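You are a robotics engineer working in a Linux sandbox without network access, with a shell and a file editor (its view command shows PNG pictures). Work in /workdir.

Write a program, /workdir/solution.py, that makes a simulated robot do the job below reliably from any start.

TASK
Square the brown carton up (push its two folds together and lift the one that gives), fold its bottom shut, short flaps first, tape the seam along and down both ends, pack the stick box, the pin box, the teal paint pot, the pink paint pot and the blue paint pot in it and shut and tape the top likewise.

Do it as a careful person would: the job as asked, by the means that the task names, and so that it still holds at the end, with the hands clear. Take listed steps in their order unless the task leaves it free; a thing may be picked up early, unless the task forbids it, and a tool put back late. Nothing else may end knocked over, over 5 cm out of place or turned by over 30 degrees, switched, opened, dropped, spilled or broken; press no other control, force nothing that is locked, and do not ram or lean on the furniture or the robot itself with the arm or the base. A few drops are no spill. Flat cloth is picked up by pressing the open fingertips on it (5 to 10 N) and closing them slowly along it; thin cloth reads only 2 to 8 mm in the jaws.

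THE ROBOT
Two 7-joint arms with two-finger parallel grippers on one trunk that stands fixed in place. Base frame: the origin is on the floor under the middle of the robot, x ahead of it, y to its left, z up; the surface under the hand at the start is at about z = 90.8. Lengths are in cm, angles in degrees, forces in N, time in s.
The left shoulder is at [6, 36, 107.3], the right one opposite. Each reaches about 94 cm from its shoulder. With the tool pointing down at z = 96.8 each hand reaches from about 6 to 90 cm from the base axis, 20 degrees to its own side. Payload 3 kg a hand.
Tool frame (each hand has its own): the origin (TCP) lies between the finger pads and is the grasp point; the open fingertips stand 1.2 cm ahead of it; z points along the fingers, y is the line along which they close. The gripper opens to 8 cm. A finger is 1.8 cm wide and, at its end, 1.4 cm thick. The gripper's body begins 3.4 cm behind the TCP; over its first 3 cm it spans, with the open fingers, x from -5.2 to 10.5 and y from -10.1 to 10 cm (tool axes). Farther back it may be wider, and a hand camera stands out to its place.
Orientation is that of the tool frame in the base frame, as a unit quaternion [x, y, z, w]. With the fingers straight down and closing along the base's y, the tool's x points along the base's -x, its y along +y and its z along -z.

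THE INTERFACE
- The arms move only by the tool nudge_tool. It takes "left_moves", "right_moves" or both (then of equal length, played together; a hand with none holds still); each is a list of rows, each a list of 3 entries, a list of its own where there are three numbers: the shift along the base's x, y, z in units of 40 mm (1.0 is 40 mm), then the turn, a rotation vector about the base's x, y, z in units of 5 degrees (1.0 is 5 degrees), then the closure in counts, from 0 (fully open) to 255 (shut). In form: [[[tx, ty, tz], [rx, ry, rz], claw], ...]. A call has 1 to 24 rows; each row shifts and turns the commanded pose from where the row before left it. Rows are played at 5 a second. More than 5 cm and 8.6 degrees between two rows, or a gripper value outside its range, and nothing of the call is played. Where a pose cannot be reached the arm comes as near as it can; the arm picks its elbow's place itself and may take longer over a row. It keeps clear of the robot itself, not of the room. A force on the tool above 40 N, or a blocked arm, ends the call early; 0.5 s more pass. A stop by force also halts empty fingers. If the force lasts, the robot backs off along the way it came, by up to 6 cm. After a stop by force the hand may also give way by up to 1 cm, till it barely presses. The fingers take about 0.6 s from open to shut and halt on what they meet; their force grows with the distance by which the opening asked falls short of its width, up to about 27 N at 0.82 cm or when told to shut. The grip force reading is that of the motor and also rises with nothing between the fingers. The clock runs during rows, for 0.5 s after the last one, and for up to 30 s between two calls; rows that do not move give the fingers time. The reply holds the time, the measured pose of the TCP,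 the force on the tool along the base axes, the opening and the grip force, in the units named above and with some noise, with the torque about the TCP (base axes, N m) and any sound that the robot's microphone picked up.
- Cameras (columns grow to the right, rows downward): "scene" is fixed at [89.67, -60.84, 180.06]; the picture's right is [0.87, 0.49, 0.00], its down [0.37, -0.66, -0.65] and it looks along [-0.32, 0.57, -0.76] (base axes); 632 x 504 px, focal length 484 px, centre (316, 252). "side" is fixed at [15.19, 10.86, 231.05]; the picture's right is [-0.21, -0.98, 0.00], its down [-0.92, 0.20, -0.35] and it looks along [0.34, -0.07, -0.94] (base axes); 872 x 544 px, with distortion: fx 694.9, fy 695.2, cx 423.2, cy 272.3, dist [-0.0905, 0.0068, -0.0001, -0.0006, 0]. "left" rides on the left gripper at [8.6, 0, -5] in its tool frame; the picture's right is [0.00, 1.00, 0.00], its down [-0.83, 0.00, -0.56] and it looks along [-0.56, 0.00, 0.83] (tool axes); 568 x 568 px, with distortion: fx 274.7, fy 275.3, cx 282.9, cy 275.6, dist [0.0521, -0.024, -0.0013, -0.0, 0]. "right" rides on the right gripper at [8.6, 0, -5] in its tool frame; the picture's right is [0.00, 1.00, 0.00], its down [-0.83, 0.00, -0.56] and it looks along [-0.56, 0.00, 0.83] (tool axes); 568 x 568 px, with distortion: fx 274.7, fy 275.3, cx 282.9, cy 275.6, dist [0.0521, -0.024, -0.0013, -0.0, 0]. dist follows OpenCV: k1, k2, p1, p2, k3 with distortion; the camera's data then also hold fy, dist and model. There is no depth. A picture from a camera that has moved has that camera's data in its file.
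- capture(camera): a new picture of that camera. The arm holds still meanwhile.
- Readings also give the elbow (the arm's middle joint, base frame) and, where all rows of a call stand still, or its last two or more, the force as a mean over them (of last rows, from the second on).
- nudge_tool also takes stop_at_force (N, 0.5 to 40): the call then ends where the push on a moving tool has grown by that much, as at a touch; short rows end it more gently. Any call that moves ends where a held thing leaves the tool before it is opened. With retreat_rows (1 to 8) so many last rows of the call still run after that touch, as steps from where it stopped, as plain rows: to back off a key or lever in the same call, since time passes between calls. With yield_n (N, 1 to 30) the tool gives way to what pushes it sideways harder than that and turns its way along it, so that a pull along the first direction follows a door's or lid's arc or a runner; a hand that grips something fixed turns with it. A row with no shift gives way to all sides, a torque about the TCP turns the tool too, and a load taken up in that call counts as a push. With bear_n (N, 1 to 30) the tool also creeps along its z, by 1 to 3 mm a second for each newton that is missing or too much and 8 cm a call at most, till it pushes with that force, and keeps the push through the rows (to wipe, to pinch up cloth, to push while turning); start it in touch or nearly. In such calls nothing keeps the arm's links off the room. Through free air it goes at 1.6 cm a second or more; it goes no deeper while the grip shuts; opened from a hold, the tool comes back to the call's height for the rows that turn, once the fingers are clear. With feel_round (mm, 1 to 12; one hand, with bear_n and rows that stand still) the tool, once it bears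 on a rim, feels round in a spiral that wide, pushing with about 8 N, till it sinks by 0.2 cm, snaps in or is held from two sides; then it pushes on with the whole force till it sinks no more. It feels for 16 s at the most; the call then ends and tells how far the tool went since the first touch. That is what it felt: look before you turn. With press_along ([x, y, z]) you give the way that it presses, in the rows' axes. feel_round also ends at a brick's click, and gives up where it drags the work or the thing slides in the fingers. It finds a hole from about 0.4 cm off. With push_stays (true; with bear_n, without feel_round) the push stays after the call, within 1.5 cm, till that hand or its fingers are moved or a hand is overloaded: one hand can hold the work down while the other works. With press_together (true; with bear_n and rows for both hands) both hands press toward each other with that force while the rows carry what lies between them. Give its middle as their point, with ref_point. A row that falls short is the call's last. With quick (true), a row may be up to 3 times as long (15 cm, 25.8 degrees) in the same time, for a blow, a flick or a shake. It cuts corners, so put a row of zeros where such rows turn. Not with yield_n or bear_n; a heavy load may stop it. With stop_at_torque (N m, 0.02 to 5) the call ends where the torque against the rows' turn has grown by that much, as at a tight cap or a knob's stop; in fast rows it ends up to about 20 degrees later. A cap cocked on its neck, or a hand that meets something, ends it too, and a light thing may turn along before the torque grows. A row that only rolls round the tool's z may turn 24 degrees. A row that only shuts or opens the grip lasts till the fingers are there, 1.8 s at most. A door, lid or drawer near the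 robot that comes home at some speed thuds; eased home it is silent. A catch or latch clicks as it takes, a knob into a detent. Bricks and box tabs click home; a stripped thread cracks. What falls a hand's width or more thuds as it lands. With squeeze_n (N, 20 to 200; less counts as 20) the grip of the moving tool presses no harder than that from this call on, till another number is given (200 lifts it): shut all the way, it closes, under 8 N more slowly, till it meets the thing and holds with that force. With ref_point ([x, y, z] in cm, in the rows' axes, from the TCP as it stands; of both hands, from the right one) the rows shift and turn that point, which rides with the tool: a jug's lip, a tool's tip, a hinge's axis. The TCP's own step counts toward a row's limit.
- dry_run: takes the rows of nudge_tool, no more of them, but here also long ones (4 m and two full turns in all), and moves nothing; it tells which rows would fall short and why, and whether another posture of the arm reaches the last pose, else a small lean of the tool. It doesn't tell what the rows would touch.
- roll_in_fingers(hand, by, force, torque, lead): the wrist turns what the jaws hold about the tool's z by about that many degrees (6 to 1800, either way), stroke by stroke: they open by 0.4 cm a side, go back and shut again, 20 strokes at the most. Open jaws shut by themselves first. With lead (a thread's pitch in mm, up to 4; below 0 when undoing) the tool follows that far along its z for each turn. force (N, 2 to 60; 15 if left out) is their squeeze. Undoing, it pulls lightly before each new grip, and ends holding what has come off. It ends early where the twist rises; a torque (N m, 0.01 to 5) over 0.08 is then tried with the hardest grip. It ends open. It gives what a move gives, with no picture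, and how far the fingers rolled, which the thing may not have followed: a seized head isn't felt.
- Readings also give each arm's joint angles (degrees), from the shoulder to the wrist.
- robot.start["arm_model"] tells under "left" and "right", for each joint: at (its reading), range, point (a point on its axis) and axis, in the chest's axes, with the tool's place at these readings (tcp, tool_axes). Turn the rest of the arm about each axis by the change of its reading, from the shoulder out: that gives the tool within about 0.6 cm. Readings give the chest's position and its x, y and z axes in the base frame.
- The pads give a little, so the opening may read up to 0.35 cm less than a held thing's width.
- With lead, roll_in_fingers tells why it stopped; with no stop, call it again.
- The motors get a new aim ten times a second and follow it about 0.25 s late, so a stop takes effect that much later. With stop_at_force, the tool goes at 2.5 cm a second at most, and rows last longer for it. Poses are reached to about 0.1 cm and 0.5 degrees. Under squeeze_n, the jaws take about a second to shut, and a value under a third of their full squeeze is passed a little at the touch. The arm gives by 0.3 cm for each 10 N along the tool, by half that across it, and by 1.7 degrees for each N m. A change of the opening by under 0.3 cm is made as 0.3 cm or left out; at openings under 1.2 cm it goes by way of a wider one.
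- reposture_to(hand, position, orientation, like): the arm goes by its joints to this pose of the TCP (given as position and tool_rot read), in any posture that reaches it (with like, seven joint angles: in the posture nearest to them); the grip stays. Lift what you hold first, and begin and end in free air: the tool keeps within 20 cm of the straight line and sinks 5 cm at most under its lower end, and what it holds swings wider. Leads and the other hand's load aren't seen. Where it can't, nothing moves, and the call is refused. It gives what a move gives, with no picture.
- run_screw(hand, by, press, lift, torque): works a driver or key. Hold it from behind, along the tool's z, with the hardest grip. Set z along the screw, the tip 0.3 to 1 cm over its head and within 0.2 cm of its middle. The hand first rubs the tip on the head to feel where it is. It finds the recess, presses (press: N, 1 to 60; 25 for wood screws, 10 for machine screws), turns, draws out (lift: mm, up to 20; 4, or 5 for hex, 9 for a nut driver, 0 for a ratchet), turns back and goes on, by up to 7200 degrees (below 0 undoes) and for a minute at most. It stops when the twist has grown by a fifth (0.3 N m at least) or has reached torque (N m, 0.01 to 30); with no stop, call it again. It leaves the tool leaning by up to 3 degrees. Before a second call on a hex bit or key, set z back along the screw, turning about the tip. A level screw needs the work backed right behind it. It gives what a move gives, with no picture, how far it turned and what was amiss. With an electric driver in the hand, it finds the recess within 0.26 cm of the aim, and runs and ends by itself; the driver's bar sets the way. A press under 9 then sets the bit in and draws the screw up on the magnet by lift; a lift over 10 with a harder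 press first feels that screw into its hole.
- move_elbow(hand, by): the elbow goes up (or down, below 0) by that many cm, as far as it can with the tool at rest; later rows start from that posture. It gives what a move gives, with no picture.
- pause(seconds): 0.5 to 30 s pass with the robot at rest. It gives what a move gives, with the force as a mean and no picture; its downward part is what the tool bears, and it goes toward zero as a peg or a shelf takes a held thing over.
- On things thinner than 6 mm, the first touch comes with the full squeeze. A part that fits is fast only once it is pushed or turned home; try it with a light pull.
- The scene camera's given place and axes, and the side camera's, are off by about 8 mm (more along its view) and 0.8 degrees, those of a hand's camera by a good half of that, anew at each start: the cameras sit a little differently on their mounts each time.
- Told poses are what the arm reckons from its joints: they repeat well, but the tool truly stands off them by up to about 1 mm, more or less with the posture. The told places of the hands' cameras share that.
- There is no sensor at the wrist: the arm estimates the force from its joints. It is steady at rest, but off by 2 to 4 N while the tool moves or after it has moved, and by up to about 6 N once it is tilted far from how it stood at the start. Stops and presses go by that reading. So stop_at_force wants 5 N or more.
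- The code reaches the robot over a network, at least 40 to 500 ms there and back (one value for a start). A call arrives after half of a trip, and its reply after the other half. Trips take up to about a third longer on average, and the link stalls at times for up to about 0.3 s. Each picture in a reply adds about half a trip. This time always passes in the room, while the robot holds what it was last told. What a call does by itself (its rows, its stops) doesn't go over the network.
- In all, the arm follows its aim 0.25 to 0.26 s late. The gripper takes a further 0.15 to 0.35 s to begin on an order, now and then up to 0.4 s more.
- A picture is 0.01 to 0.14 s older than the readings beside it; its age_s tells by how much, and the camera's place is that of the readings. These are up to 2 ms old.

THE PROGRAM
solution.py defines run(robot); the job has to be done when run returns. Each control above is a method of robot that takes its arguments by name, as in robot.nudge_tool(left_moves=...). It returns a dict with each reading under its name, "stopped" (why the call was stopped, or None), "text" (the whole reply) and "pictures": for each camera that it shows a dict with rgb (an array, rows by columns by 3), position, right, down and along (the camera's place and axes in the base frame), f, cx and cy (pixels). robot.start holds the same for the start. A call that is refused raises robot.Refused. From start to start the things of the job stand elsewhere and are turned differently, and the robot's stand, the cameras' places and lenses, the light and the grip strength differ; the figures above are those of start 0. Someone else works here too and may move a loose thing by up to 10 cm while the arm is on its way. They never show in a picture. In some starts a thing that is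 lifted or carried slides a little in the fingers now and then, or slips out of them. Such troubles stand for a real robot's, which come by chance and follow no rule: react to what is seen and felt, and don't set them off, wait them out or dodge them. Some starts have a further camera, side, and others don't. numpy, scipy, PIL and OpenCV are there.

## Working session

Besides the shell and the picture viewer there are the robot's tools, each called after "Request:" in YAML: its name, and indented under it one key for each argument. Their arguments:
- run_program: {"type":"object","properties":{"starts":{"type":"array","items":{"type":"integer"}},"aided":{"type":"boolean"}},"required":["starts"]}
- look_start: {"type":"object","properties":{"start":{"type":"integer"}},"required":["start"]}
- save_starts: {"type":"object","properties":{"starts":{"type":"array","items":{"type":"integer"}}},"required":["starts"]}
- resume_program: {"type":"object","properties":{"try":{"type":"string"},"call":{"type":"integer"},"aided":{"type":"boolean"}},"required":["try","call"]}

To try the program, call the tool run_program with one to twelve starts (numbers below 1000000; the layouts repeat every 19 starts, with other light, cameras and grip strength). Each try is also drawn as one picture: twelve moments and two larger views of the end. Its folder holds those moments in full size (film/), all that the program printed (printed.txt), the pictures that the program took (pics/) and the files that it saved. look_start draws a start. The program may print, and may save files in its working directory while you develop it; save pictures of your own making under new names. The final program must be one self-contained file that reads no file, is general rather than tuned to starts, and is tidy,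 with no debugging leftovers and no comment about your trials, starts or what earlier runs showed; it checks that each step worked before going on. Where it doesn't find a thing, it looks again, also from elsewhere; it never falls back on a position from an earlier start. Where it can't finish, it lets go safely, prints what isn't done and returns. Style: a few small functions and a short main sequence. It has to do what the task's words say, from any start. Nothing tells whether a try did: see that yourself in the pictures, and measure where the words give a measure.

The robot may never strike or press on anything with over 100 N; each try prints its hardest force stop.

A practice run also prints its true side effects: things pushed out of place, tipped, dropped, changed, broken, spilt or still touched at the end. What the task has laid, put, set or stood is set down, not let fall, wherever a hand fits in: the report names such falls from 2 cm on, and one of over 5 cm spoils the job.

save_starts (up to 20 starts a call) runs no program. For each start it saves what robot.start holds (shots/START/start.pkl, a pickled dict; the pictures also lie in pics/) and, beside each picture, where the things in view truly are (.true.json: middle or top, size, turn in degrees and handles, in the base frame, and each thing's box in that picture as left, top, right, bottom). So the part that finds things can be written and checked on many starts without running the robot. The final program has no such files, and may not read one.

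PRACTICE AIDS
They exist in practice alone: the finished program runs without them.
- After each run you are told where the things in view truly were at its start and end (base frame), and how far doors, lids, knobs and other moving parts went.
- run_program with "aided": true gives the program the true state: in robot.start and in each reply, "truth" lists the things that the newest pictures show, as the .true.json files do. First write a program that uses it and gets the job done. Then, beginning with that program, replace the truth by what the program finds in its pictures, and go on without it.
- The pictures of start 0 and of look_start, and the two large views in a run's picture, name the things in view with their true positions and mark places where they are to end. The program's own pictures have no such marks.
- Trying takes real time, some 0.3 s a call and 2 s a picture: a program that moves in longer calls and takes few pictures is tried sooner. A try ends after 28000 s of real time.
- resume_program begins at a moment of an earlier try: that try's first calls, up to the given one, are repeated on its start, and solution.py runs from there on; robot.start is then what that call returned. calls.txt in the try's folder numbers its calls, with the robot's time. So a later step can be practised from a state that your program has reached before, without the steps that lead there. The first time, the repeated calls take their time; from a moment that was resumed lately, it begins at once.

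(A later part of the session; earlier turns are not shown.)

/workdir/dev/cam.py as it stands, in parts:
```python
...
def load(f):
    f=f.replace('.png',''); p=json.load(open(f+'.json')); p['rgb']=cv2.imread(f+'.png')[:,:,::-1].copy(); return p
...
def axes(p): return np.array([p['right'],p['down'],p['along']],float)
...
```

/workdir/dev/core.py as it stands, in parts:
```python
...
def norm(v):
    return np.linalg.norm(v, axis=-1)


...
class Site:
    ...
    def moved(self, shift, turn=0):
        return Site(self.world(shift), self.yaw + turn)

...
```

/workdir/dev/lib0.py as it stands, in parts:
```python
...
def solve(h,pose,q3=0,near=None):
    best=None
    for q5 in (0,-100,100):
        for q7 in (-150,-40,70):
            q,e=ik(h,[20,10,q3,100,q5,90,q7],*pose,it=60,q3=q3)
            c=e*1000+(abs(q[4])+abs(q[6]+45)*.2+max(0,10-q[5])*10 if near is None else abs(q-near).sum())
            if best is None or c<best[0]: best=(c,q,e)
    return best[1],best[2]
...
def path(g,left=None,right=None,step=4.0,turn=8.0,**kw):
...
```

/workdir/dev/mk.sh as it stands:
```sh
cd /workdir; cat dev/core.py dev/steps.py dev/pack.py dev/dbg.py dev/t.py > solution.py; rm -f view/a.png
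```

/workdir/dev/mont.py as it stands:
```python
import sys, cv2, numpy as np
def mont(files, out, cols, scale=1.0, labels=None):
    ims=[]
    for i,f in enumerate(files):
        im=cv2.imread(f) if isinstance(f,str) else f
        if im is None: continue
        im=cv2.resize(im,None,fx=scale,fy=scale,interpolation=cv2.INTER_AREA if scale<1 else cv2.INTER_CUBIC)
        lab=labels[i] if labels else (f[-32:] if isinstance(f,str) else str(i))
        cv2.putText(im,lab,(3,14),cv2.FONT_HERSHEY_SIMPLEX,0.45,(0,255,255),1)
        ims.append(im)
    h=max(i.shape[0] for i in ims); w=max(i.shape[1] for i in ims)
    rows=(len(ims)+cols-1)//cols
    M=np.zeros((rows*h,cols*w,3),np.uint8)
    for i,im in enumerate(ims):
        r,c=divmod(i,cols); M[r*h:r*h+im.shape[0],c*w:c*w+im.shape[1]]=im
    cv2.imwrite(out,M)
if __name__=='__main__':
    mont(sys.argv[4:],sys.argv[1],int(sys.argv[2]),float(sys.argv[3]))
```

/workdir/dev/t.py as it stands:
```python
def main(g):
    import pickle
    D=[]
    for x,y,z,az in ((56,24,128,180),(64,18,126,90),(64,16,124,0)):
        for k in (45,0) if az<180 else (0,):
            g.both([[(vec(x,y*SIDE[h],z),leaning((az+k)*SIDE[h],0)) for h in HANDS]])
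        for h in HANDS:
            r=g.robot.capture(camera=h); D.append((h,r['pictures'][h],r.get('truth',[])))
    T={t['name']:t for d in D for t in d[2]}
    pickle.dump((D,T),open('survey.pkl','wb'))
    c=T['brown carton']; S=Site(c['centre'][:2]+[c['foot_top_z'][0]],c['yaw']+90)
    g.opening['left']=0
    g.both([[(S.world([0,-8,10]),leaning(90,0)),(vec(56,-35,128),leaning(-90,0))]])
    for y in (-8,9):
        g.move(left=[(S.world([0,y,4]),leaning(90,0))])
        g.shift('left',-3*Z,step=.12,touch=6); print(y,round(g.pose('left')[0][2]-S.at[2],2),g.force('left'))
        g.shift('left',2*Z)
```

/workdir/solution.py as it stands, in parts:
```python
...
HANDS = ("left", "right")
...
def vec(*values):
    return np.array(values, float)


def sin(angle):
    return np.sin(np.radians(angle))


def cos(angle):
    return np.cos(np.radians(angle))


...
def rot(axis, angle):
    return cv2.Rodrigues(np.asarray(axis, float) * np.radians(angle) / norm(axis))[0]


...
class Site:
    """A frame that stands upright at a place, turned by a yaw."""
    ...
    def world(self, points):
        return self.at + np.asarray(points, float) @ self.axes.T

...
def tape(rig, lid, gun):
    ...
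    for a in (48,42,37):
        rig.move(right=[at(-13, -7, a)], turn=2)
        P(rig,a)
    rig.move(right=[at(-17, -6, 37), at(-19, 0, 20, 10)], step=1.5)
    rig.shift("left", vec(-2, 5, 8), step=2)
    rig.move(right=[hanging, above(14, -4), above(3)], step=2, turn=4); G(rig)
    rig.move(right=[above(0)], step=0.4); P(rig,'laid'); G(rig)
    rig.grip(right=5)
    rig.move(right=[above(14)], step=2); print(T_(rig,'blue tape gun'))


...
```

```bash
cd /workdir
ls runs/050_start27 runs/050_start27/pics | head -30; df -h . | tail -1
```

```text
runs/050_start27:
calls.txt
film
film.png
pics
printed.txt
solution.py
survey.pkl

runs/050_start27/pics:
000_left.json
000_left.png
000_right.json
000_right.png
000_scene.json
000_scene.png
000_side.json
000_side.png
002_left.json
002_left.png
003_right.json
003_right.png
007_left.json
007_left.png
008_right.json
008_right.png
012_left.json
012_left.png
013_right.json
013_right.png
/dev/vda        252G  2.1G   80G   3% /
```

```bash
cd /workdir && cat > dev/stands.py <<'E'
import json,glob,pickle,sys,numpy as np
def things(n):
    T={}
    for f in glob.glob(f'/workdir/shots/{n}/pics/*.true.json'):
        for t in json.load(open(f))['things']: T[t['name']]=t
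    return T
if __name__=='__main__':
  for n in sorted(int(d.split('/')[-1]) for d in glob.glob('/workdir/shots/*')):
    if n<int(sys.argv[1]): continue
    T,B=things(n),things(n%19); s=pickle.load(open(f'/workdir/shots/{n}/start.pkl','rb'))
    k=[k for k in T if k in B]; a=np.array([complex(*B[i]['centre'][:2]) for i in k]); b=np.array([complex(*T[i]['centre'][:2]) for i in k])
    r=((b-b.mean())*np.conj(a-a.mean())).sum(); r/=abs(r); c=B['brown carton inside']['top']; c0=complex(*c[:2]); c1=(c0-a.mean())*r+b.mean()
    print(n,n%19,'turn %.0f inside %.0f,%.0f (was %.0f,%.0f) err %.1f'%(np.degrees(np.angle(r)),c1.real,c1.imag,c0.real,c0.imag,abs((a-a.mean())*r+b.mean()-b).max()),*([np.round(s[h+'_position']).astype(int).tolist() for h in('left','right')]+[s['left_tool_rot'],s['chest axes'][0]] if abs(np.angle(r))>.05 else []))
E
python3 dev/stands.py 19; python3 dev/mont.py view/a.png 2 0.8 shots/27/pics/*.png
```

```text
Traceback (most recent call last):
  File "/workdir/dev/stands.py", line 11, in <module>
    k=[k for k in T if k in B]; a=np.array([complex(*B[i]['centre'][:2]) for i in k]); b=np.array([complex(*T[i]['centre'][:2]) for i in k])
                                                     ~~~~^^^^^^^^^^
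KeyError: 'centre'
```

View /workdir/view/a.png

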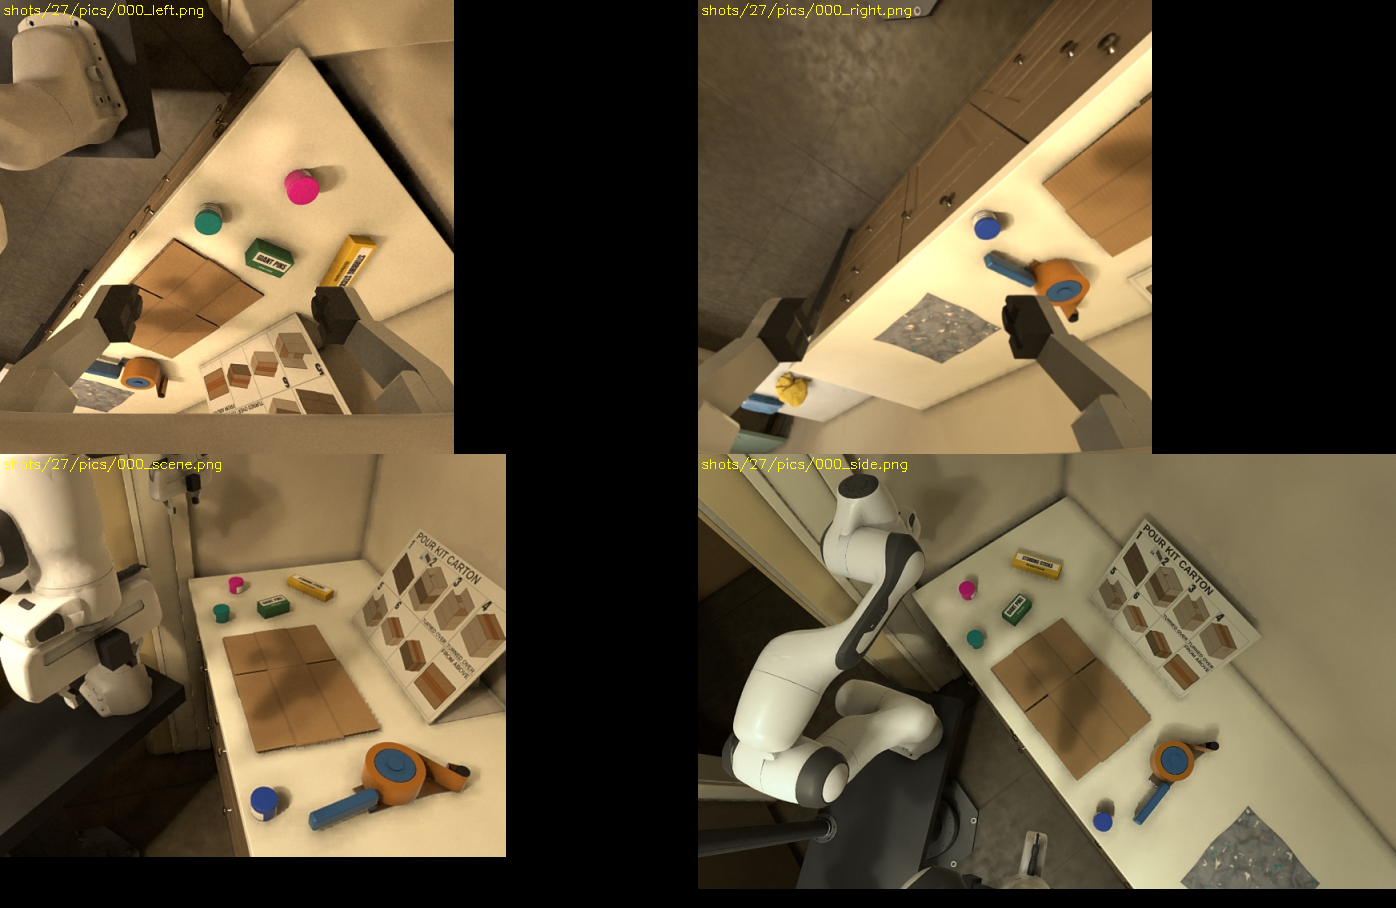

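Request:
save_starts:
  starts: [50,51,52,53,54,55,56,57,58,59,60,61,62,63,64,65,66,67,68,69]

```text
shots/50: start.pkl, pics/000_scene.true.json, pics/000_right.true.json, pics/000_left.true.json, pics/000_side.true.json
shots/51: start.pkl, pics/000_scene.true.json, pics/000_right.true.json, pics/000_left.true.json, pics/000_side.true.json
shots/52: start.pkl, pics/000_scene.true.json, pics/000_right.true.json, pics/000_left.true.json, pics/000_side.true.json
shots/53: start.pkl, pics/000_scene.true.json, pics/000_right.true.json, pics/000_left.true.json, pics/000_side.true.json
shots/54: start.pkl, pics/000_scene.true.json, pics/000_right.true.json, pics/000_left.true.json, pics/000_side.true.json
shots/55: start.pkl, pics/000_scene.true.json, pics/000_right.true.json, pics/000_left.true.json, pics/000_side.true.json
shots/56: start.pkl, pics/000_scene.true.json, pics/000_right.true.json, pics/000_left.true.json, pics/000_side.true.json
shots/57: start.pkl, pics/000_scene.true.json, pics/000_right.true.json, pics/000_left.true.json, pics/000_side.true.json
shots/58: start.pkl, pics/000_scene.true.json, pics/000_right.true.json, pics/000_left.true.json, pics/000_side.true.json
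shots/59: start.pkl, pics/000_scene.true.json, pics/000_right.true.json, pics/000_left.true.json, pics/000_side.true.json
shots/60: start.pkl, pics/000_scene.true.json, pics/000_right.true.json, pics/000_left.true.json, pics/000_side.true.json
shots/61: start.pkl, pics/000_scene.true.json, pics/000_right.true.json, pics/000_left.true.json, pics/000_side.true.json
shots/62: start.pkl, pics/000_scene.true.json, pics/000_right.true.json, pics/000_left.true.json, pics/000_side.true.json
shots/63: start.pkl, pics/000_scene.true.json, pics/000_right.true.json, pics/000_left.true.json, pics/000_side.true.json
shots/64: start.pkl, pics/000_scene.true.json, pics/000_right.true.json, pics/000_left.true.json, pics/000_side.true.json
shots/65: start.pkl, pics/000_scene.true.json, pics/000_right.true.json, pics/000_left.true.json, pics/000_side.true.json
shots/66: start.pkl, pics/000_scene.true.json, pics/000_right.true.json, pics/000_left.true.json, pics/000_side.true.json
shots/67: start.pkl, pics/000_scene.true.json, pics/000_right.true.json, pics/000_left.true.json, pics/000_side.true.json
shots/68: start.pkl, pics/000_scene.true.json, pics/000_right.true.json, pics/000_left.true.json, pics/000_side.true.json
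shots/69: start.pkl, pics/000_scene.true.json, pics/000_right.true.json, pics/000_left.true.json, pics/000_side.true.json
```

Request:
save_starts:
  starts: [70,71,72,73,74,75,76,77,78,79,80,81,82,83,84,85,86,87,88,89]

```text
shots/70: start.pkl, pics/000_scene.true.json, pics/000_right.true.json, pics/000_left.true.json, pics/000_side.true.json
shots/71: start.pkl, pics/000_scene.true.json, pics/000_right.true.json, pics/000_left.true.json, pics/000_side.true.json
shots/72: start.pkl, pics/000_scene.true.json, pics/000_right.true.json, pics/000_left.true.json, pics/000_side.true.json
shots/73: start.pkl, pics/000_scene.true.json, pics/000_right.true.json, pics/000_left.true.json, pics/000_side.true.json
shots/74: start.pkl, pics/000_scene.true.json, pics/000_right.true.json, pics/000_left.true.json, pics/000_side.true.json
shots/75: start.pkl, pics/000_scene.true.json, pics/000_right.true.json, pics/000_left.true.json, pics/000_side.true.json
shots/76: start.pkl, pics/000_scene.true.json, pics/000_right.true.json, pics/000_left.true.json, pics/000_side.true.json
shots/77: start.pkl, pics/000_scene.true.json, pics/000_right.true.json, pics/000_left.true.json, pics/000_side.true.json
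shots/78: start.pkl, pics/000_scene.true.json, pics/000_right.true.json, pics/000_left.true.json, pics/000_side.true.json
shots/79: start.pkl, pics/000_scene.true.json, pics/000_right.true.json, pics/000_left.true.json, pics/000_side.true.json
shots/80: start.pkl, pics/000_scene.true.json, pics/000_right.true.json, pics/000_left.true.json, pics/000_side.true.json
shots/81: start.pkl, pics/000_scene.true.json, pics/000_right.true.json, pics/000_left.true.json, pics/000_side.true.json
shots/82: start.pkl, pics/000_scene.true.json, pics/000_right.true.json, pics/000_left.true.json, pics/000_side.true.json
shots/83: start.pkl, pics/000_scene.true.json, pics/000_right.true.json, pics/000_left.true.json, pics/000_side.true.json
shots/84: start.pkl, pics/000_scene.true.json, pics/000_right.true.json, pics/000_left.true.json, pics/000_side.true.json
shots/85: start.pkl, pics/000_scene.true.json, pics/000_right.true.json, pics/000_left.true.json, pics/000_side.true.json
shots/86: start.pkl, pics/000_scene.true.json, pics/000_right.true.json, pics/000_left.true.json, pics/000_side.true.json
shots/87: start.pkl, pics/000_scene.true.json, pics/000_right.true.json, pics/000_left.true.json, pics/000_side.true.json
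shots/88: start.pkl, pics/000_scene.true.json, pics/000_right.true.json, pics/000_left.true.json, pics/000_side.true.json
shots/89: start.pkl, pics/000_scene.true.json, pics/000_right.true.json, pics/000_left.true.json, pics/000_side.true.json
```

```bash
cd /workdir && sed -i "s/k=\[k for k in T if k in B\]/k=[k for k in T if k in B and 'centre' in T[k]]/" dev/stands.py && python3 dev/stands.py 19
```

```text
27 8 turn 45 inside 41,55 (was 68,10) err 0.1 [7, 67, 122] [48, 8, 125] [-0.001, 1.0, 0.0, 0.001] [1.0, -0.0001, 0.0]
29 10 turn -0 inside 63,8 (was 63,8) err 0.1
30 11 turn 0 inside 67,5 (was 68,5) err 0.1
32 13 turn -0 inside 72,8 (was 72,8) err 0.0
33 14 turn -0 inside 68,2 (was 68,2) err 0.0
35 16 turn 0 inside 59,-5 (was 59,-5) err 0.0
36 17 turn 0 inside 65,10 (was 65,10) err 0.1
37 18 turn -0 inside 68,5 (was 68,5) err 0.0
38 0 turn 0 inside 62,-0 (was 62,-0) err 0.0
39 1 turn 0 inside 66,19 (was 66,19) err 0.0
40 2 turn 0 inside 62,-6 (was 62,-6) err 0.0
41 3 turn 0 inside 74,-8 (was 74,-8) err 0.0
42 4 turn -0 inside 65,1 (was 65,1) err 0.1
43 5 turn -0 inside 65,10 (was 65,10) err 0.0
44 6 turn -0 inside 63,11 (was 67,-4) err 0.1
45 7 turn -0 inside 69,4 (was 69,4) err 0.1
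46 8 turn -0 inside 68,10 (was 68,10) err 0.0
47 9 turn 0 inside 64,16 (was 64,16) err 0.1
48 10 turn -0 inside 63,8 (was 63,8) err 0.1
49 11 turn -0 inside 68,5 (was 68,5) err 0.0
50 12 turn -0 inside 79,-4 (was 69,6) err 0.1
51 13 turn -0 inside 72,8 (was 72,8) err 0.1
52 14 turn 0 inside 68,2 (was 68,2) err 0.1
53 15 turn 0 inside 56,10 (was 56,10) err 0.1
54 16 turn -45 inside 38,-45 (was 59,-5) err 0.1 [49, -1, 119] [32, -45, 116] [-0.001, 1.0, 0.0, -0.001] [1.0, 0.0002, 0.0]
55 17 turn -0 inside 65,10 (was 65,10) err 0.0
56 18 turn 0 inside 68,5 (was 68,5) err 0.0
57 0 turn -0 inside 62,-0 (was 62,-0) err 0.0
58 1 turn -0 inside 66,19 (was 66,19) err 0.0
59 2 turn -0 inside 62,-6 (was 62,-6) err 0.0
60 3 turn 0 inside 74,-8 (was 74,-8) err 0.0
61 4 turn 0 inside 65,1 (was 65,1) err 0.0
62 5 turn -0 inside 65,10 (was 65,10) err 0.1
63 6 turn -0 inside 63,11 (was 67,-4) err 0.1
64 7 turn -0 inside 64,9 (was 69,4) err 0.1
65 8 turn 45 inside 41,55 (was 68,10) err 0.1 [31, 46, 123] [56, 7, 116] [0.0, 1.0, 0.0, -0.001] [1.0, -0.0001, 0.0]
66 9 turn 0 inside 64,16 (was 64,16) err 0.0
67 10 turn -0 inside 63,8 (was 63,8) err 0.1
68 11 turn 0 inside 67,5 (was 68,5) err 0.1
69 12 turn 0 inside 69,6 (was 69,6) err 0.1
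70 13 turn -0 inside 72,8 (was 72,8) err 0.0
71 14 turn 0 inside 68,2 (was 68,2) err 0.1
72 15 turn 0 inside 56,10 (was 56,10) err 0.0
73 16 turn 0 inside 59,-5 (was 59,-5) err 0.0
74 17 turn 0 inside 65,10 (was 65,10) err 0.1
75 18 turn -0 inside 68,5 (was 68,5) err 0.0
76 0 turn -0 inside 62,-0 (was 62,-0) err 0.0
77 1 turn -0 inside 66,19 (was 66,19) err 0.1
78 2 turn -0 inside 62,-6 (was 62,-6) err 0.0
79 3 turn -0 inside 74,-8 (was 74,-8) err 0.0
80 4 turn -0 inside 65,1 (was 65,1) err 0.1
81 5 turn -0 inside 65,10 (was 65,10) err 0.1
82 6 turn -0 inside 63,11 (was 67,-4) err 0.1
83 7 turn -0 inside 69,4 (was 69,4) err 0.1
84 8 turn -45 inside 55,-41 (was 68,10) err 0.1 [48, -8, 122] [48, -50, 121] [0.0, 1.0, 0.0, 0.0] [1.0, 0.0, 0.0]
85 9 turn -0 inside 64,16 (was 64,16) err 0.0
86 10 turn -0 inside 63,8 (was 63,8) err 0.1
87 11 turn 0 inside 68,5 (was 68,5) err 0.0
88 12 turn -0 inside 69,6 (was 69,6) err 0.0
89 13 turn 0 inside 72,8 (was 72,8) err 0.0
```

```bash
cd /workdir
cat > dev/see.py <<'E'


# ---------------------------------------------------------------- seeing

# log(red / green) and log(blue / green), taken against the white of the counter
TINTS = {"counter": (0, 0), "carton": (0.2, -0.26), "tape": (0.38, -0.68), "handle": (-0.44, 0.47),
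         "stick box": (0.2, -0.97), "pin box": (-0.43, -0.28),
         "teal paint pot": (-1.12, 0.07), "pink paint pot": (1.55, 1.31), "blue paint pot": (-0.38, 0.85)}


def tints(picture):
    light = np.log(cv2.GaussianBlur(picture["rgb"].astype(np.float32), (0, 0), 0.8) + 6)
    return light[..., ::2] - light[..., 1:2]


def white(pictures):
    rgb, tint = np.array([picture["rgb"] for picture in pictures]), np.array([tints(picture) for picture in pictures])
    usable = rgb.max(-1) < 250
    return np.median(tint[usable & (rgb[..., 2] > np.percentile(rgb[usable][:, 2], 60))], axis=0)
E
sed -i 's#dev/core.py dev/steps.py#dev/core.py dev/see.py dev/steps.py#' dev/mk.sh; sh dev/mk.sh
cat > /tmp/v1.py <<'E'
import sys,pickle; sys.path[:0]=['/workdir','/workdir/dev']
from solution import *
from mont import mont
PAL=np.array([[230,230,230],[60,110,170],[0,120,255],[200,150,60],[0,220,230],[40,120,20],[160,170,0],[160,0,255],[255,40,40],[0,0,0]],np.uint8)
ims=[]
for n,i in ((21,1),(21,4),(24,2),(28,5)):
    D,T=pickle.load(open(f'/workdir/runs/050_start{n}/survey.pkl','rb'))
    h,p,_=D[i]; w=white([d[1] for d in D if d[0]==h]); print(w,[white([d[1]]).round(2) for d in D if d[0]==h])
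    lab=norm((tints(p)-w)[...,None,:]-np.array(list(TINTS.values()))).argmin(-1)
    ims+=[p['rgb'][:,:,::-1].copy(),PAL[lab]]
mont(ims,'/workdir/view/a.png',4,.7)
E
python3 /tmp/v1.py
```

```text
[ 0.13528585 -0.32029152] [array([ 0.13, -0.31], dtype=float32), array([ 0.14, -0.32], dtype=float32), array([ 0.15, -0.34], dtype=float32)]
[ 0.14711428 -0.31974745] [array([ 0.15, -0.33], dtype=float32), array([ 0.14, -0.31], dtype=float32), array([ 0.15, -0.32], dtype=float32)]
[ 0.28102636 -0.39300394] [array([ 0.28, -0.39], dtype=float32), array([ 0.28, -0.38], dtype=float32), array([ 0.29, -0.4 ], dtype=float32)]
[ 0.21851397 -0.30389023] [array([ 0.22, -0.3 ], dtype=float32), array([ 0.22, -0.31], dtype=float32), array([ 0.22, -0.3 ], dtype=float32)]
```

View /workdir/view/a.png

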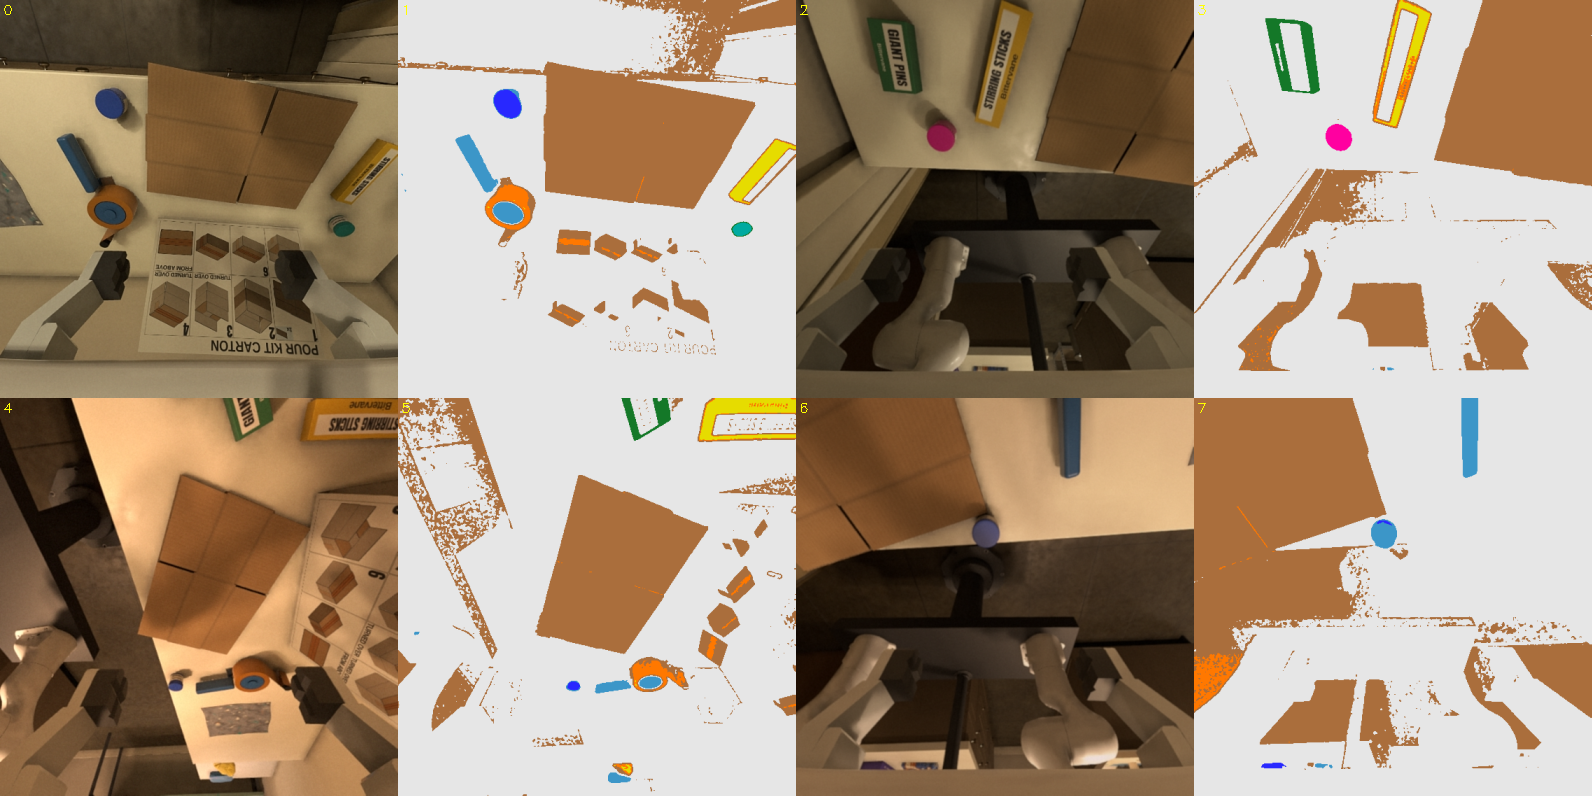

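```bash
cd /workdir && cat > dev/see.py <<'E'


# ---------------------------------------------------------------- seeing

# Hue, its tolerance and the least saturation, in the plane of log(red / green) and log(blue / green).
COLOURS = {"carton": (306, 22, 0.17), "tape": (299, 14, 0.56), "tape gun": (133, 20, 0.27),
           "stick box": (282, 17, 0.5), "pin box": (213, 19, 0.22),
           "teal paint pot": (176, 16, 0.35), "pink paint pot": (40, 25, 0.5), "blue paint pot": (110, 16, 0.3)}


def tints(picture):
    light = np.log(cv2.GaussianBlur(picture["rgb"].astype(np.float32), (0, 0), 0.8) + 6)
    return light[..., ::2] - light[..., 1:2]


def white_of(picture):
    """The tint of the bright surfaces in a picture."""
    usable, blue = picture["rgb"].max(-1) < 250, picture["rgb"][..., 2]
    return np.median(tints(picture)[usable & (blue >= np.percentile(blue[usable], 60))], axis=0)


class View:
    """A picture with its camera. `mount` corrects the camera's told place by a shift and a small turn."""

    def __init__(self, camera, picture, white, mount):
        self.camera, self.mount, self.tint = camera, mount, tints(picture) - white
        self.light = picture["rgb"][..., 1] / np.float32(np.percentile(picture["rgb"][..., 1], 85))
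        self.at, self.axes = picture["position"], np.column_stack([picture[k] for k in ("right", "down", "along")])
        self.focal, self.centre = vec(picture["f"], picture.get("fy", picture["f"])), vec(picture["cx"], picture["cy"])
        self.bend = picture.get("dist", np.zeros(5))

    def local(self, points, mount=None):
        shift, turn = np.split(self.mount if mount is None else mount, 2)
        seen = (points - self.at) @ self.axes
        return seen + shift + np.cross(np.radians(turn), seen)

    def pixels(self, seen):
        flat = seen[..., :2] / np.maximum(seen[..., 2:], 1)
        square, skew = np.minimum((flat ** 2).sum(-1, keepdims=True), 2.2), self.bend[3:1:-1]
        swell = 1 + self.bend[0] * square + self.bend[1] * square ** 2 + 2 * (flat @ skew)[..., None]
        return (flat * swell + skew * square) * self.focal + self.centre

    def shows(self, pixels):
        """Which pixels are in the picture and not behind the camera's own hand."""
        flat = (pixels - self.centre) / self.focal
        hidden = (flat[..., 1] > 0.78) | (flat[..., 1] > 0.26) & (abs(flat[..., 0]) > 0.3)
        return ((pixels > 3) & (pixels < vec(*self.light.shape[::-1]) - 4)).all(-1) & ~(hidden & (self.camera in HANDS))

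    def likeness(self, colour):
        """A picture that is positive where this one has the colour."""
        hue, tolerance, saturation = COLOURS[colour]
        along, across = np.moveaxis(self.tint @ np.float32(rot(Z, hue)[:2, :2]), -1, 0)
        return np.minimum(along - saturation, along - abs(across) * cos(tolerance) / sin(tolerance)).astype(np.float32)

    def blobs(self, colour, height):
        """Where the largest bright patches of a colour would lie at this height."""
        mask = cv2.morphologyEx(np.uint8((self.likeness(colour) > 0) & (self.light > 0.3 * (colour == "carton"))),
                                cv2.MORPH_OPEN, np.ones((3, 3)))
        _, _, stats, centres = cv2.connectedComponentsWithStats(mask)
        chosen = [i for i in np.argsort(-stats[1:, 4])[:3] + 1 if stats[i, 4] > 60]
        rays = np.c_[(centres[chosen] - self.centre) / self.focal, np.ones(len(chosen))] @ self.axes.T
        return [self.at + ray * (height - self.at[2]) / ray[2] for ray in rays if ray[2] < -0.3]


def sample(image, pixels):
    return cv2.remap(image, np.float32(pixels), None, cv2.INTER_LINEAR, borderMode=cv2.BORDER_REPLICATE)


def outline(view, parts):
    """Points along the visible outline of convex parts, as weights of their corners, and their outward normals."""
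    corners = view.pixels(np.vstack(parts))
    cover, unit, weights, normals, first = np.zeros_like(view.light), np.eye(len(corners)), [], [], 0
    for part in parts:
        hull = first + cv2.convexHull(np.float32(corners[first:first + len(part)]), returnPoints=False).ravel()
        cv2.fillConvexPoly(cover, np.int32(corners[hull].round()), 1)
        first += len(part)
        for a, b in zip(hull, np.roll(hull, -1)):
            side = corners[b] - corners[a]
            n = min(int(norm(side) / 5 + 0.7), 100)
            weights += [unit[a] + (unit[b] - unit[a]) * (k + 0.5) / n for k in range(n)]
            normals += [vec(side[1], -side[0]) / max(norm(side), 1)] * n
    weights, normals = np.reshape(weights, (-1, len(corners))), np.reshape(normals, (-1, 2))
    beside = view.pixels(weights @ np.vstack(parts)) + 2 * normals
    keep = view.shows(beside)
    keep[keep] = cover[tuple(np.int32(beside[keep].round()).T[::-1])] == 0
    return weights[keep], normals[keep]


def edge_gaps(view, likeness, parts, reach):
    """Seeks the colour's edge within `reach` of the outline; gives a function of the parts: their gaps from it in pixels."""
    weights, normals = outline(view, parts)
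    if not len(weights):
        return lambda parts: []
    seen = weights @ np.vstack(parts)
    span = 3 + int(reach * view.focal[0] / max(seen[:, 2].mean(), 10))
    steps = np.arange(-span, span, 0.5) + 0.25
    inside = sample(likeness, view.pixels(seen)[:, None] + steps[:, None] * normals[:, None]) > 0
    offsets = np.where(inside[:, :-1] & ~inside[:, 1:], steps[:-1] + 0.25, 500)
    marks = (view.pixels(seen) * normals).sum(1) + offsets[np.arange(len(seen)), abs(offsets).argmin(1)]
    return lambda parts: (view.pixels(weights @ np.vstack(parts)) * normals).sum(1) - marks


def fit(views, colour, shape, guess, spread, reaches=(4, 3, 2, 1, 0.4, 0.2)):
    """Tunes the numbers of shape(numbers, view), from a guess good to about `spread`, till its outline is on the colour's edge.

    Also gives the share of the outline that is.
    """
    numbers, likenesses = vec(*guess), [view.likeness(colour) for view in views]
    for reach in reaches:
        gaps = [edge_gaps(view, likeness, shape(numbers, view), reach) for view, likeness in zip(views, likenesses)]

        def misfit(numbers):
            return np.concatenate([gap(shape(numbers, view)) for view, gap in zip(views, gaps)])
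        errors = misfit(numbers)
        if len(errors) < 12:
            return numbers, 0
        slopes = np.transpose([misfit(numbers + step / 100) - errors for step in np.diag(spread)]) * 100
        step = np.zeros(len(numbers))
        for _ in range(6):
            weighted = slopes.T / (1 + ((errors + slopes @ step) / (1 + 4 * reach)) ** 2) ** 2
            step = -np.linalg.solve(weighted @ slopes + 4 * np.eye(len(step)), weighted @ errors + 4 * (numbers - guess) / spread)
        numbers = numbers + step * spread
    return numbers, np.mean(abs(misfit(numbers)) < 2.2)


# ---------------------------------------------------------------- shapes

SIZES = {"blue paint pot": (4.8, 4.8, 4), "teal paint pot": (4.8, 4.8, 4), "pink paint pot": (4.8, 4.8, 4),
         "pin box": (8.5, 5, 3.6), "stick box": (15.5, 4.5, 2.8)}


def lattice(xs, ys, zs):
    return np.array(list(product(xs, ys, zs)), float)


def disc(x, y, radius, heights):
    return np.array([(x + radius * cos(angle), y + radius * sin(angle), z) for angle in range(0, 360, 15) for z in heights])


SHAPES = {name: [disc(0, 0, 2.4, (3.1, 4)) if "pot" in name else lattice((-0.5, 0.5), (-0.5, 0.5), (0, 1)) * size]
          for name, size in SIZES.items()}
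SHAPES["tape gun"] = [lattice((-5.2, 7), (-1.1, 1.1), (1.3, 4.5)), disc(13.2, 2.6, 3.8, [5.4])]
SHAPES["carton"] = [lattice((-13.6, 13.6), (-12, 12), (0, 0.35)), lattice((-13.25, 13.25), (-5, 12), (0.6, 1)),
                    lattice((-13.6, 13.6), (-29, -5), (0.95, 1.3)), lattice((-13.25, 13.25), (-29, -12), (0.5, 0.7))]
E
sh dev/mk.sh
cat > /tmp/v2.py <<'E'
import sys,pickle,time; sys.path[:0]=['/workdir','/workdir/dev']
from solution import *
np.set_printoptions(precision=2,suppress=True,linewidth=200)
out={}
for n in (19,20,21,22,23,24,25,26,28,31,34):
    D,T=pickle.load(open(f'/workdir/runs/050_start{n}/survey.pkl','rb'))
    W={h:white_of(p) for h,p,_ in D[:2]}; M={h:np.zeros(6) for h in HANDS}
    V=[View(h,p,W[h],M[h]) for h,p,_ in D]
    c=T['brown carton']; tr=vec(*c['centre'][:2],c['foot_top_z'][0],c['yaw']+90)
    def shape(k,v): return [v.local(Site(k[:3],k[3]).world(p),k[4:10] if v.camera=='left' else k[10:]) for p in SHAPES['carton']]
    t=time.time()
    s=''
    for VV,sz in ((V,1),(V[:4],.02),(V,.02)):
        k,q=fit(VV,'carton',shape,np.r_[tr+[1,1,0,2],np.zeros(12)],vec(5,5,sz,10,*[.4,.4,.6,.4,.4,.4]*2))
        s+=f' {k[:4]-tr} {q:.2f}'
    print(n,s,k[4:10],'%.1f'%(time.time()-t))
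    out[n]=k
pickle.dump(out,open('/tmp/cal.pkl','wb'))
E
python3 /tmp/v2.py
```

```text
19  [-0.04 -0.11  0.25  0.51] 0.81 [-0.12 -0.06  0.    0.01] 0.83 [-0.03 -0.11  0.    0.51] 0.82 [-0.54  0.65  0.14  0.6  -0.06  0.17] 0.7
20  [-0.02 -0.02 -0.16 -0.41] 0.87 [-0.09 -0.04 -0.   -0.42] 0.94 [-0.02 -0.01 -0.   -0.4 ] 0.88 [-0.13  0.13 -0.31  0.21 -0.03  0.23] 0.7
21  [-0.03 -0.32 -0.16  0.32] 0.79 [ 0.18 -0.17 -0.    0.69] 0.89 [-0.03 -0.33 -0.    0.32] 0.79 [-0.39 -0.28  0.07  0.6  -0.06 -0.47] 0.7
22  [ 0.13 -0.12  0.34 -0.46] 0.85 [ 0.33 -0.03  0.   -0.76] 0.86 [ 0.11 -0.18  0.   -0.59] 0.84 [-0.31  0.72  0.32  0.67 -0.23 -0.47] 0.7
23  [ 0.07 -0.08  0.48  0.14] 0.84 [ 0.01 -0.1   0.   -0.17] 0.87 [ 0.07 -0.06  0.    0.13] 0.85 [-0.7   0.58 -0.4   0.27 -0.32  0.41] 0.7
24  [0.04 0.03 0.35 0.22] 0.85 [-0.01  0.    0.    0.21] 0.85 [0.04 0.04 0.   0.26] 0.86 [ 0.18  0.32 -0.43 -0.04 -0.34  0.06] 0.7
25  [-0.03  0.08  0.49 -0.11] 0.87 [-0.04  0.1   0.    0.01] 0.89 [-0.03  0.07  0.   -0.12] 0.86 [-0.5   0.78  0.29 -0.04  0.18  0.36] 0.6
26  [ 0.07 -0.17 -0.17 -0.64] 0.85 [ 0.03 -0.06 -0.   -0.94] 0.84 [ 0.07 -0.18 -0.   -0.63] 0.85 [-0.17  0.14  0.85  0.43  0.31  0.13] 0.7
28  [ 0.15  0.12 -0.24 -0.9 ] 0.74 [-0.06  0.04 -0.   -0.4 ] 0.82 [ 0.15  0.12 -0.   -0.89] 0.74 [-0.09 -0.05  0.48  0.37 -0.07 -0.45] 0.6
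31  [ 0.04 -0.1   0.47  0.37] 0.80 [-0.04 -0.09  0.    0.09] 0.85 [ 0.03 -0.1   0.    0.37] 0.80 [-0.87  0.16 -0.53 -0.06 -0.42  0.74] 0.7
34  [ 0.15  0.03 -0.53  1.18] 0.64 [-0.01  0.05 -0.    0.53] 0.63 [ 0.15  0.03 -0.    1.17] 0.64 [ 0.09  0.22  1.11  0.25 -0.28  0.5 ] 0.6
```

```bash
cd /workdir && cat > dev/vis.py <<'E'
import sys,pickle,time,json; sys.path[:0]=['/workdir','/workdir/dev']
from solution import *
from mont import mont
np.set_printoptions(precision=2,suppress=True,linewidth=200)
def draw(v,rgb,colour,parts,size=520,pad=15):
    w,nm=outline(v,parts); px=v.pixels(w@np.vstack(parts)); g=edge_gaps(v,v.likeness(colour),parts,.3)(parts)
    if not len(px): return None
    lo=np.maximum(px.min(0)-pad,0).astype(int); hi=(px.max(0)+pad).astype(int); k=size/max(hi-lo)
    im=cv2.resize(np.clip(rgb[lo[1]:hi[1],lo[0]:hi[0],::-1]*(200/np.percentile(rgb[...,1],90)),0,255).astype(np.uint8),None,fx=k,fy=k,interpolation=cv2.INTER_CUBIC)
    for p,e in zip(px,g): cv2.circle(im,tuple(((p-lo+.5)*k).astype(int)),1,(0,255,0) if abs(e)<1.2 else (0,0,255) if abs(e)>50 else (255,0,0) if e<0 else (255,0,255),-1)
    return im
def pic(f):
    f=f.replace('.png',''); p={k:np.array(v) if isinstance(v,list) else v for k,v in json.load(open(f+'.json')).items()}; p['rgb']=cv2.imread(f+'.png')[:,:,::-1].copy(); return p
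E
cat > /tmp/v3.py <<'E'
import sys; sys.path[:0]=['/workdir/dev']
from vis import *
C=pickle.load(open('/tmp/cal.pkl','rb')); ims=[]
for n,I in ((34,(0,1,2,5)),(21,(1,2,3,4))):
    D,T=pickle.load(open(f'/workdir/runs/050_start{n}/survey.pkl','rb')); k=C[n]
    W={h:white_of(p) for h,p,_ in D[:2]}; M=dict(left=k[4:10],right=k[10:])
    for i in I:
        h,p,_=D[i]; v=View(h,p,W[h],M[h]); ims.append(draw(v,p['rgb'],'carton',[v.local(Site(k[:3],k[3]).world(q)) for q in SHAPES['carton']],400))
mont(ims,'/workdir/view/a.png',4)
E
python3 /tmp/v3.py
```

```text
(no output)
```

View /workdir/view/a.png

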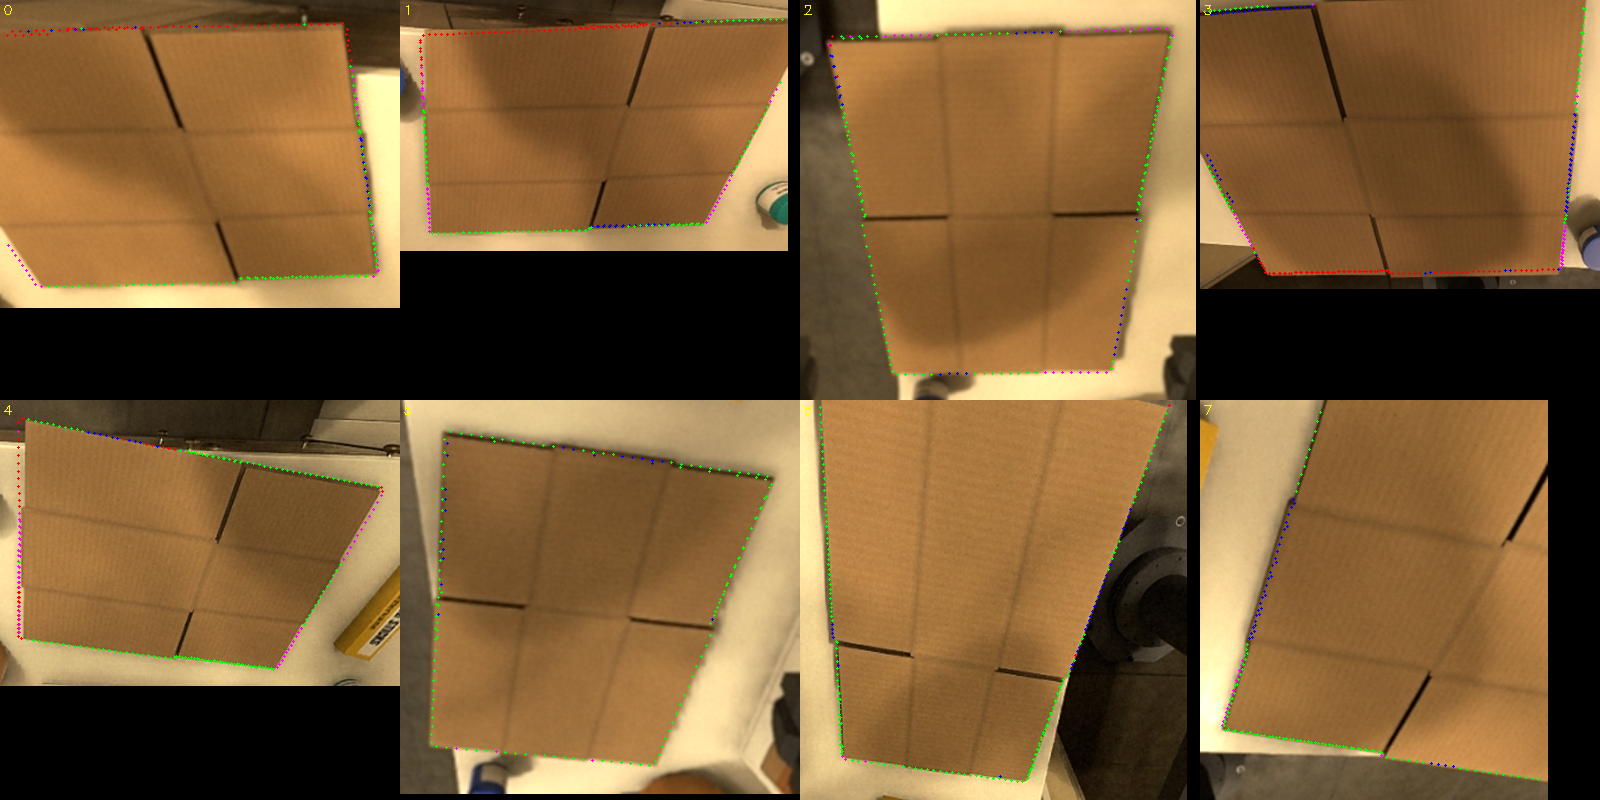

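```bash
cd /workdir && python3 - <<'E'
s=open('dev/see.py').read()
s=s[:s.index('SHAPES["carton"]')]+'''

def panels(upper, lower, corner=90):
    """The carton's walls and flaps about its middle, the seam along y; each end's (short, long) flaps are folded by angles."""
    parts = []
    for side, long in product((0, 180), (0, 1)):
        at, turn, width, height, gap = ((8.5 * vec(sin(corner), -cos(corner), 0), 0, 12, 5.05, DIM[0]) if long else
                                        (12 * Y, corner, 8.5, 4.7, DIM[1]))
        flap = lattice((0, 0.35), (gap - width, width - gap), (0, DIM[2+long]))
        pieces = [lattice((0, 0.35), (-width-DIM[4], width+DIM[4]), (-height, height))]
        pieces += [(flap @ rot(Y, folds[long]) + height * Z) * [1, 1, end] for end, folds in ((1, upper), (-1, lower))]
        parts += [Site([0, 0, 0], side).moved(at, turn).world(piece) for piece in pieces]
    return np.array(parts)


def lying(corner):
    """The carton lying on a long wall, about the middle of that wall."""
    return (panels((0, 0), (0, 0), corner) + [0.35 + 8.5 * sin(corner), -8.5 * cos(corner), 0]) @ rot(Y, 90)
DIM=vec(.15,.43,8.5,8.5,0)
'''
s=s.replace("np.vstack(parts)","np.concatenate(parts)")
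open('dev/see.py','w').write(s)
E
sh dev/mk.sh
cat > /tmp/v2.py <<'E'
import sys; sys.path[:0]=['/workdir/dev']
from vis import *
out={}; D0=DIM.copy()
for n in (19,20,21,22,23,24,25,26,28,31,34):
    D,T=pickle.load(open(f'/workdir/runs/050_start{n}/survey.pkl','rb'))
    W={h:white_of(p) for h,p,_ in D[:2]}; M={h:np.zeros(6) for h in HANDS}
    V=[View(h,p,W[h],M[h]) for h,p,_ in D]
    c=T['brown carton']; b=T['brown carton back wall']['centre']; tr=vec(*c['centre'][:2],c['foot_top_z'][0],c['yaw']+90)
    def shape(k,v):
        DIM[:]=k[16:]; return v.local(Site(k[:3],k[3]).world(lying(2)),k[4:10] if v.camera=='left' else k[10:16])
    k,q=fit(V,'carton',shape,np.r_[tr+[1,1,0,2],np.zeros(12),D0],vec(5,5,.02,10,*[.4,.4,.6,.4,.4,.4]*2,*[.3]*5))
    print(n,f'{k[:4]-tr} {q:.2f}',k[16:],k[4:16])
    out[n]=k
pickle.dump(out,open('/tmp/cal.pkl','wb'))
E
python3 /tmp/v2.py
```

```text
19 [-0.08 -0.    0.    0.39] 0.96 [0.41 0.37 8.68 8.5  0.01] [-0.51  0.4  -0.03  0.29 -0.09  0.09 -0.05  0.08 -0.28  0.44 -0.08 -0.39]
20 [ 0.    0.03 -0.   -0.48] 1.00 [0.17 0.27 8.74 8.61 0.15] [-0.12  0.02 -0.35  0.14 -0.05  0.07  0.08 -0.78  0.92  0.39  0.39 -0.25]
21 [ 0.   -0.07 -0.    0.27] 0.97 [ 0.49  0.36  8.59  8.6  -0.03] [-0.54 -0.7   0.15  0.13  0.1  -0.5   0.25 -0.22  0.2   0.37 -0.04 -0.38]
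22 [ 0.09 -0.04  0.   -0.42] 0.99 [ 0.44  0.35  8.62  8.52 -0.02] [-0.46  0.4   0.21  0.29 -0.18 -0.62 -0.58  0.3  -0.47 -0.23  0.34 -0.14]
23 [ 0.09 -0.08  0.    0.3 ] 0.99 [0.32 0.27 8.68 8.61 0.1 ] [-0.68  0.17 -0.24 -0.15 -0.31  0.5   0.33  0.56 -0.1  -0.26 -0.06  0.48]
24 [0.03 0.02 0.   0.12] 0.94 [0.28 0.31 8.63 8.58 0.06] [ 0.28  0.33 -0.49  0.04 -0.34 -0.17  0.08  0.03 -0.1   0.32 -0.31 -0.41]
25 [-0.08  0.    0.   -0.04] 1.00 [0.28 0.31 8.66 8.56 0.09] [-0.74  0.69  0.12 -0.11  0.49  0.28  0.34  0.13 -0.04 -0.05 -0.34 -0.34]
26 [-0.   -0.05  0.   -0.64] 1.00 [0.41 0.39 8.61 8.51 0.  ] [ 0.07  0.01  0.7   0.25  0.1   0.06 -0.24  0.05 -0.73  0.04  0.46 -0.12]
28 [ 0.08  0.11 -0.   -0.46] 0.88 [0.22 0.27 8.85 8.64 0.15] [-0.38  0.11  0.43  0.57  0.15 -0.54  0.13 -0.43  0.07  0.61  0.16 -0.38]
31 [-0.01 -0.01  0.    0.45] 0.97 [0.31 0.32 8.68 8.57 0.08] [-0.62 -0.13 -0.51 -0.35 -0.6   0.67  0.46 -0.15 -0.93  0.22 -0.12  0.24]
34 [-0.19 -0.   -0.    0.66] 0.78 [0.35 0.33 8.89 8.69 0.04] [-0.1  -0.31  1.14 -0.2   0.25 -0.14 -0.52 -0.11  0.27 -0.15 -0.63  0.38]
```

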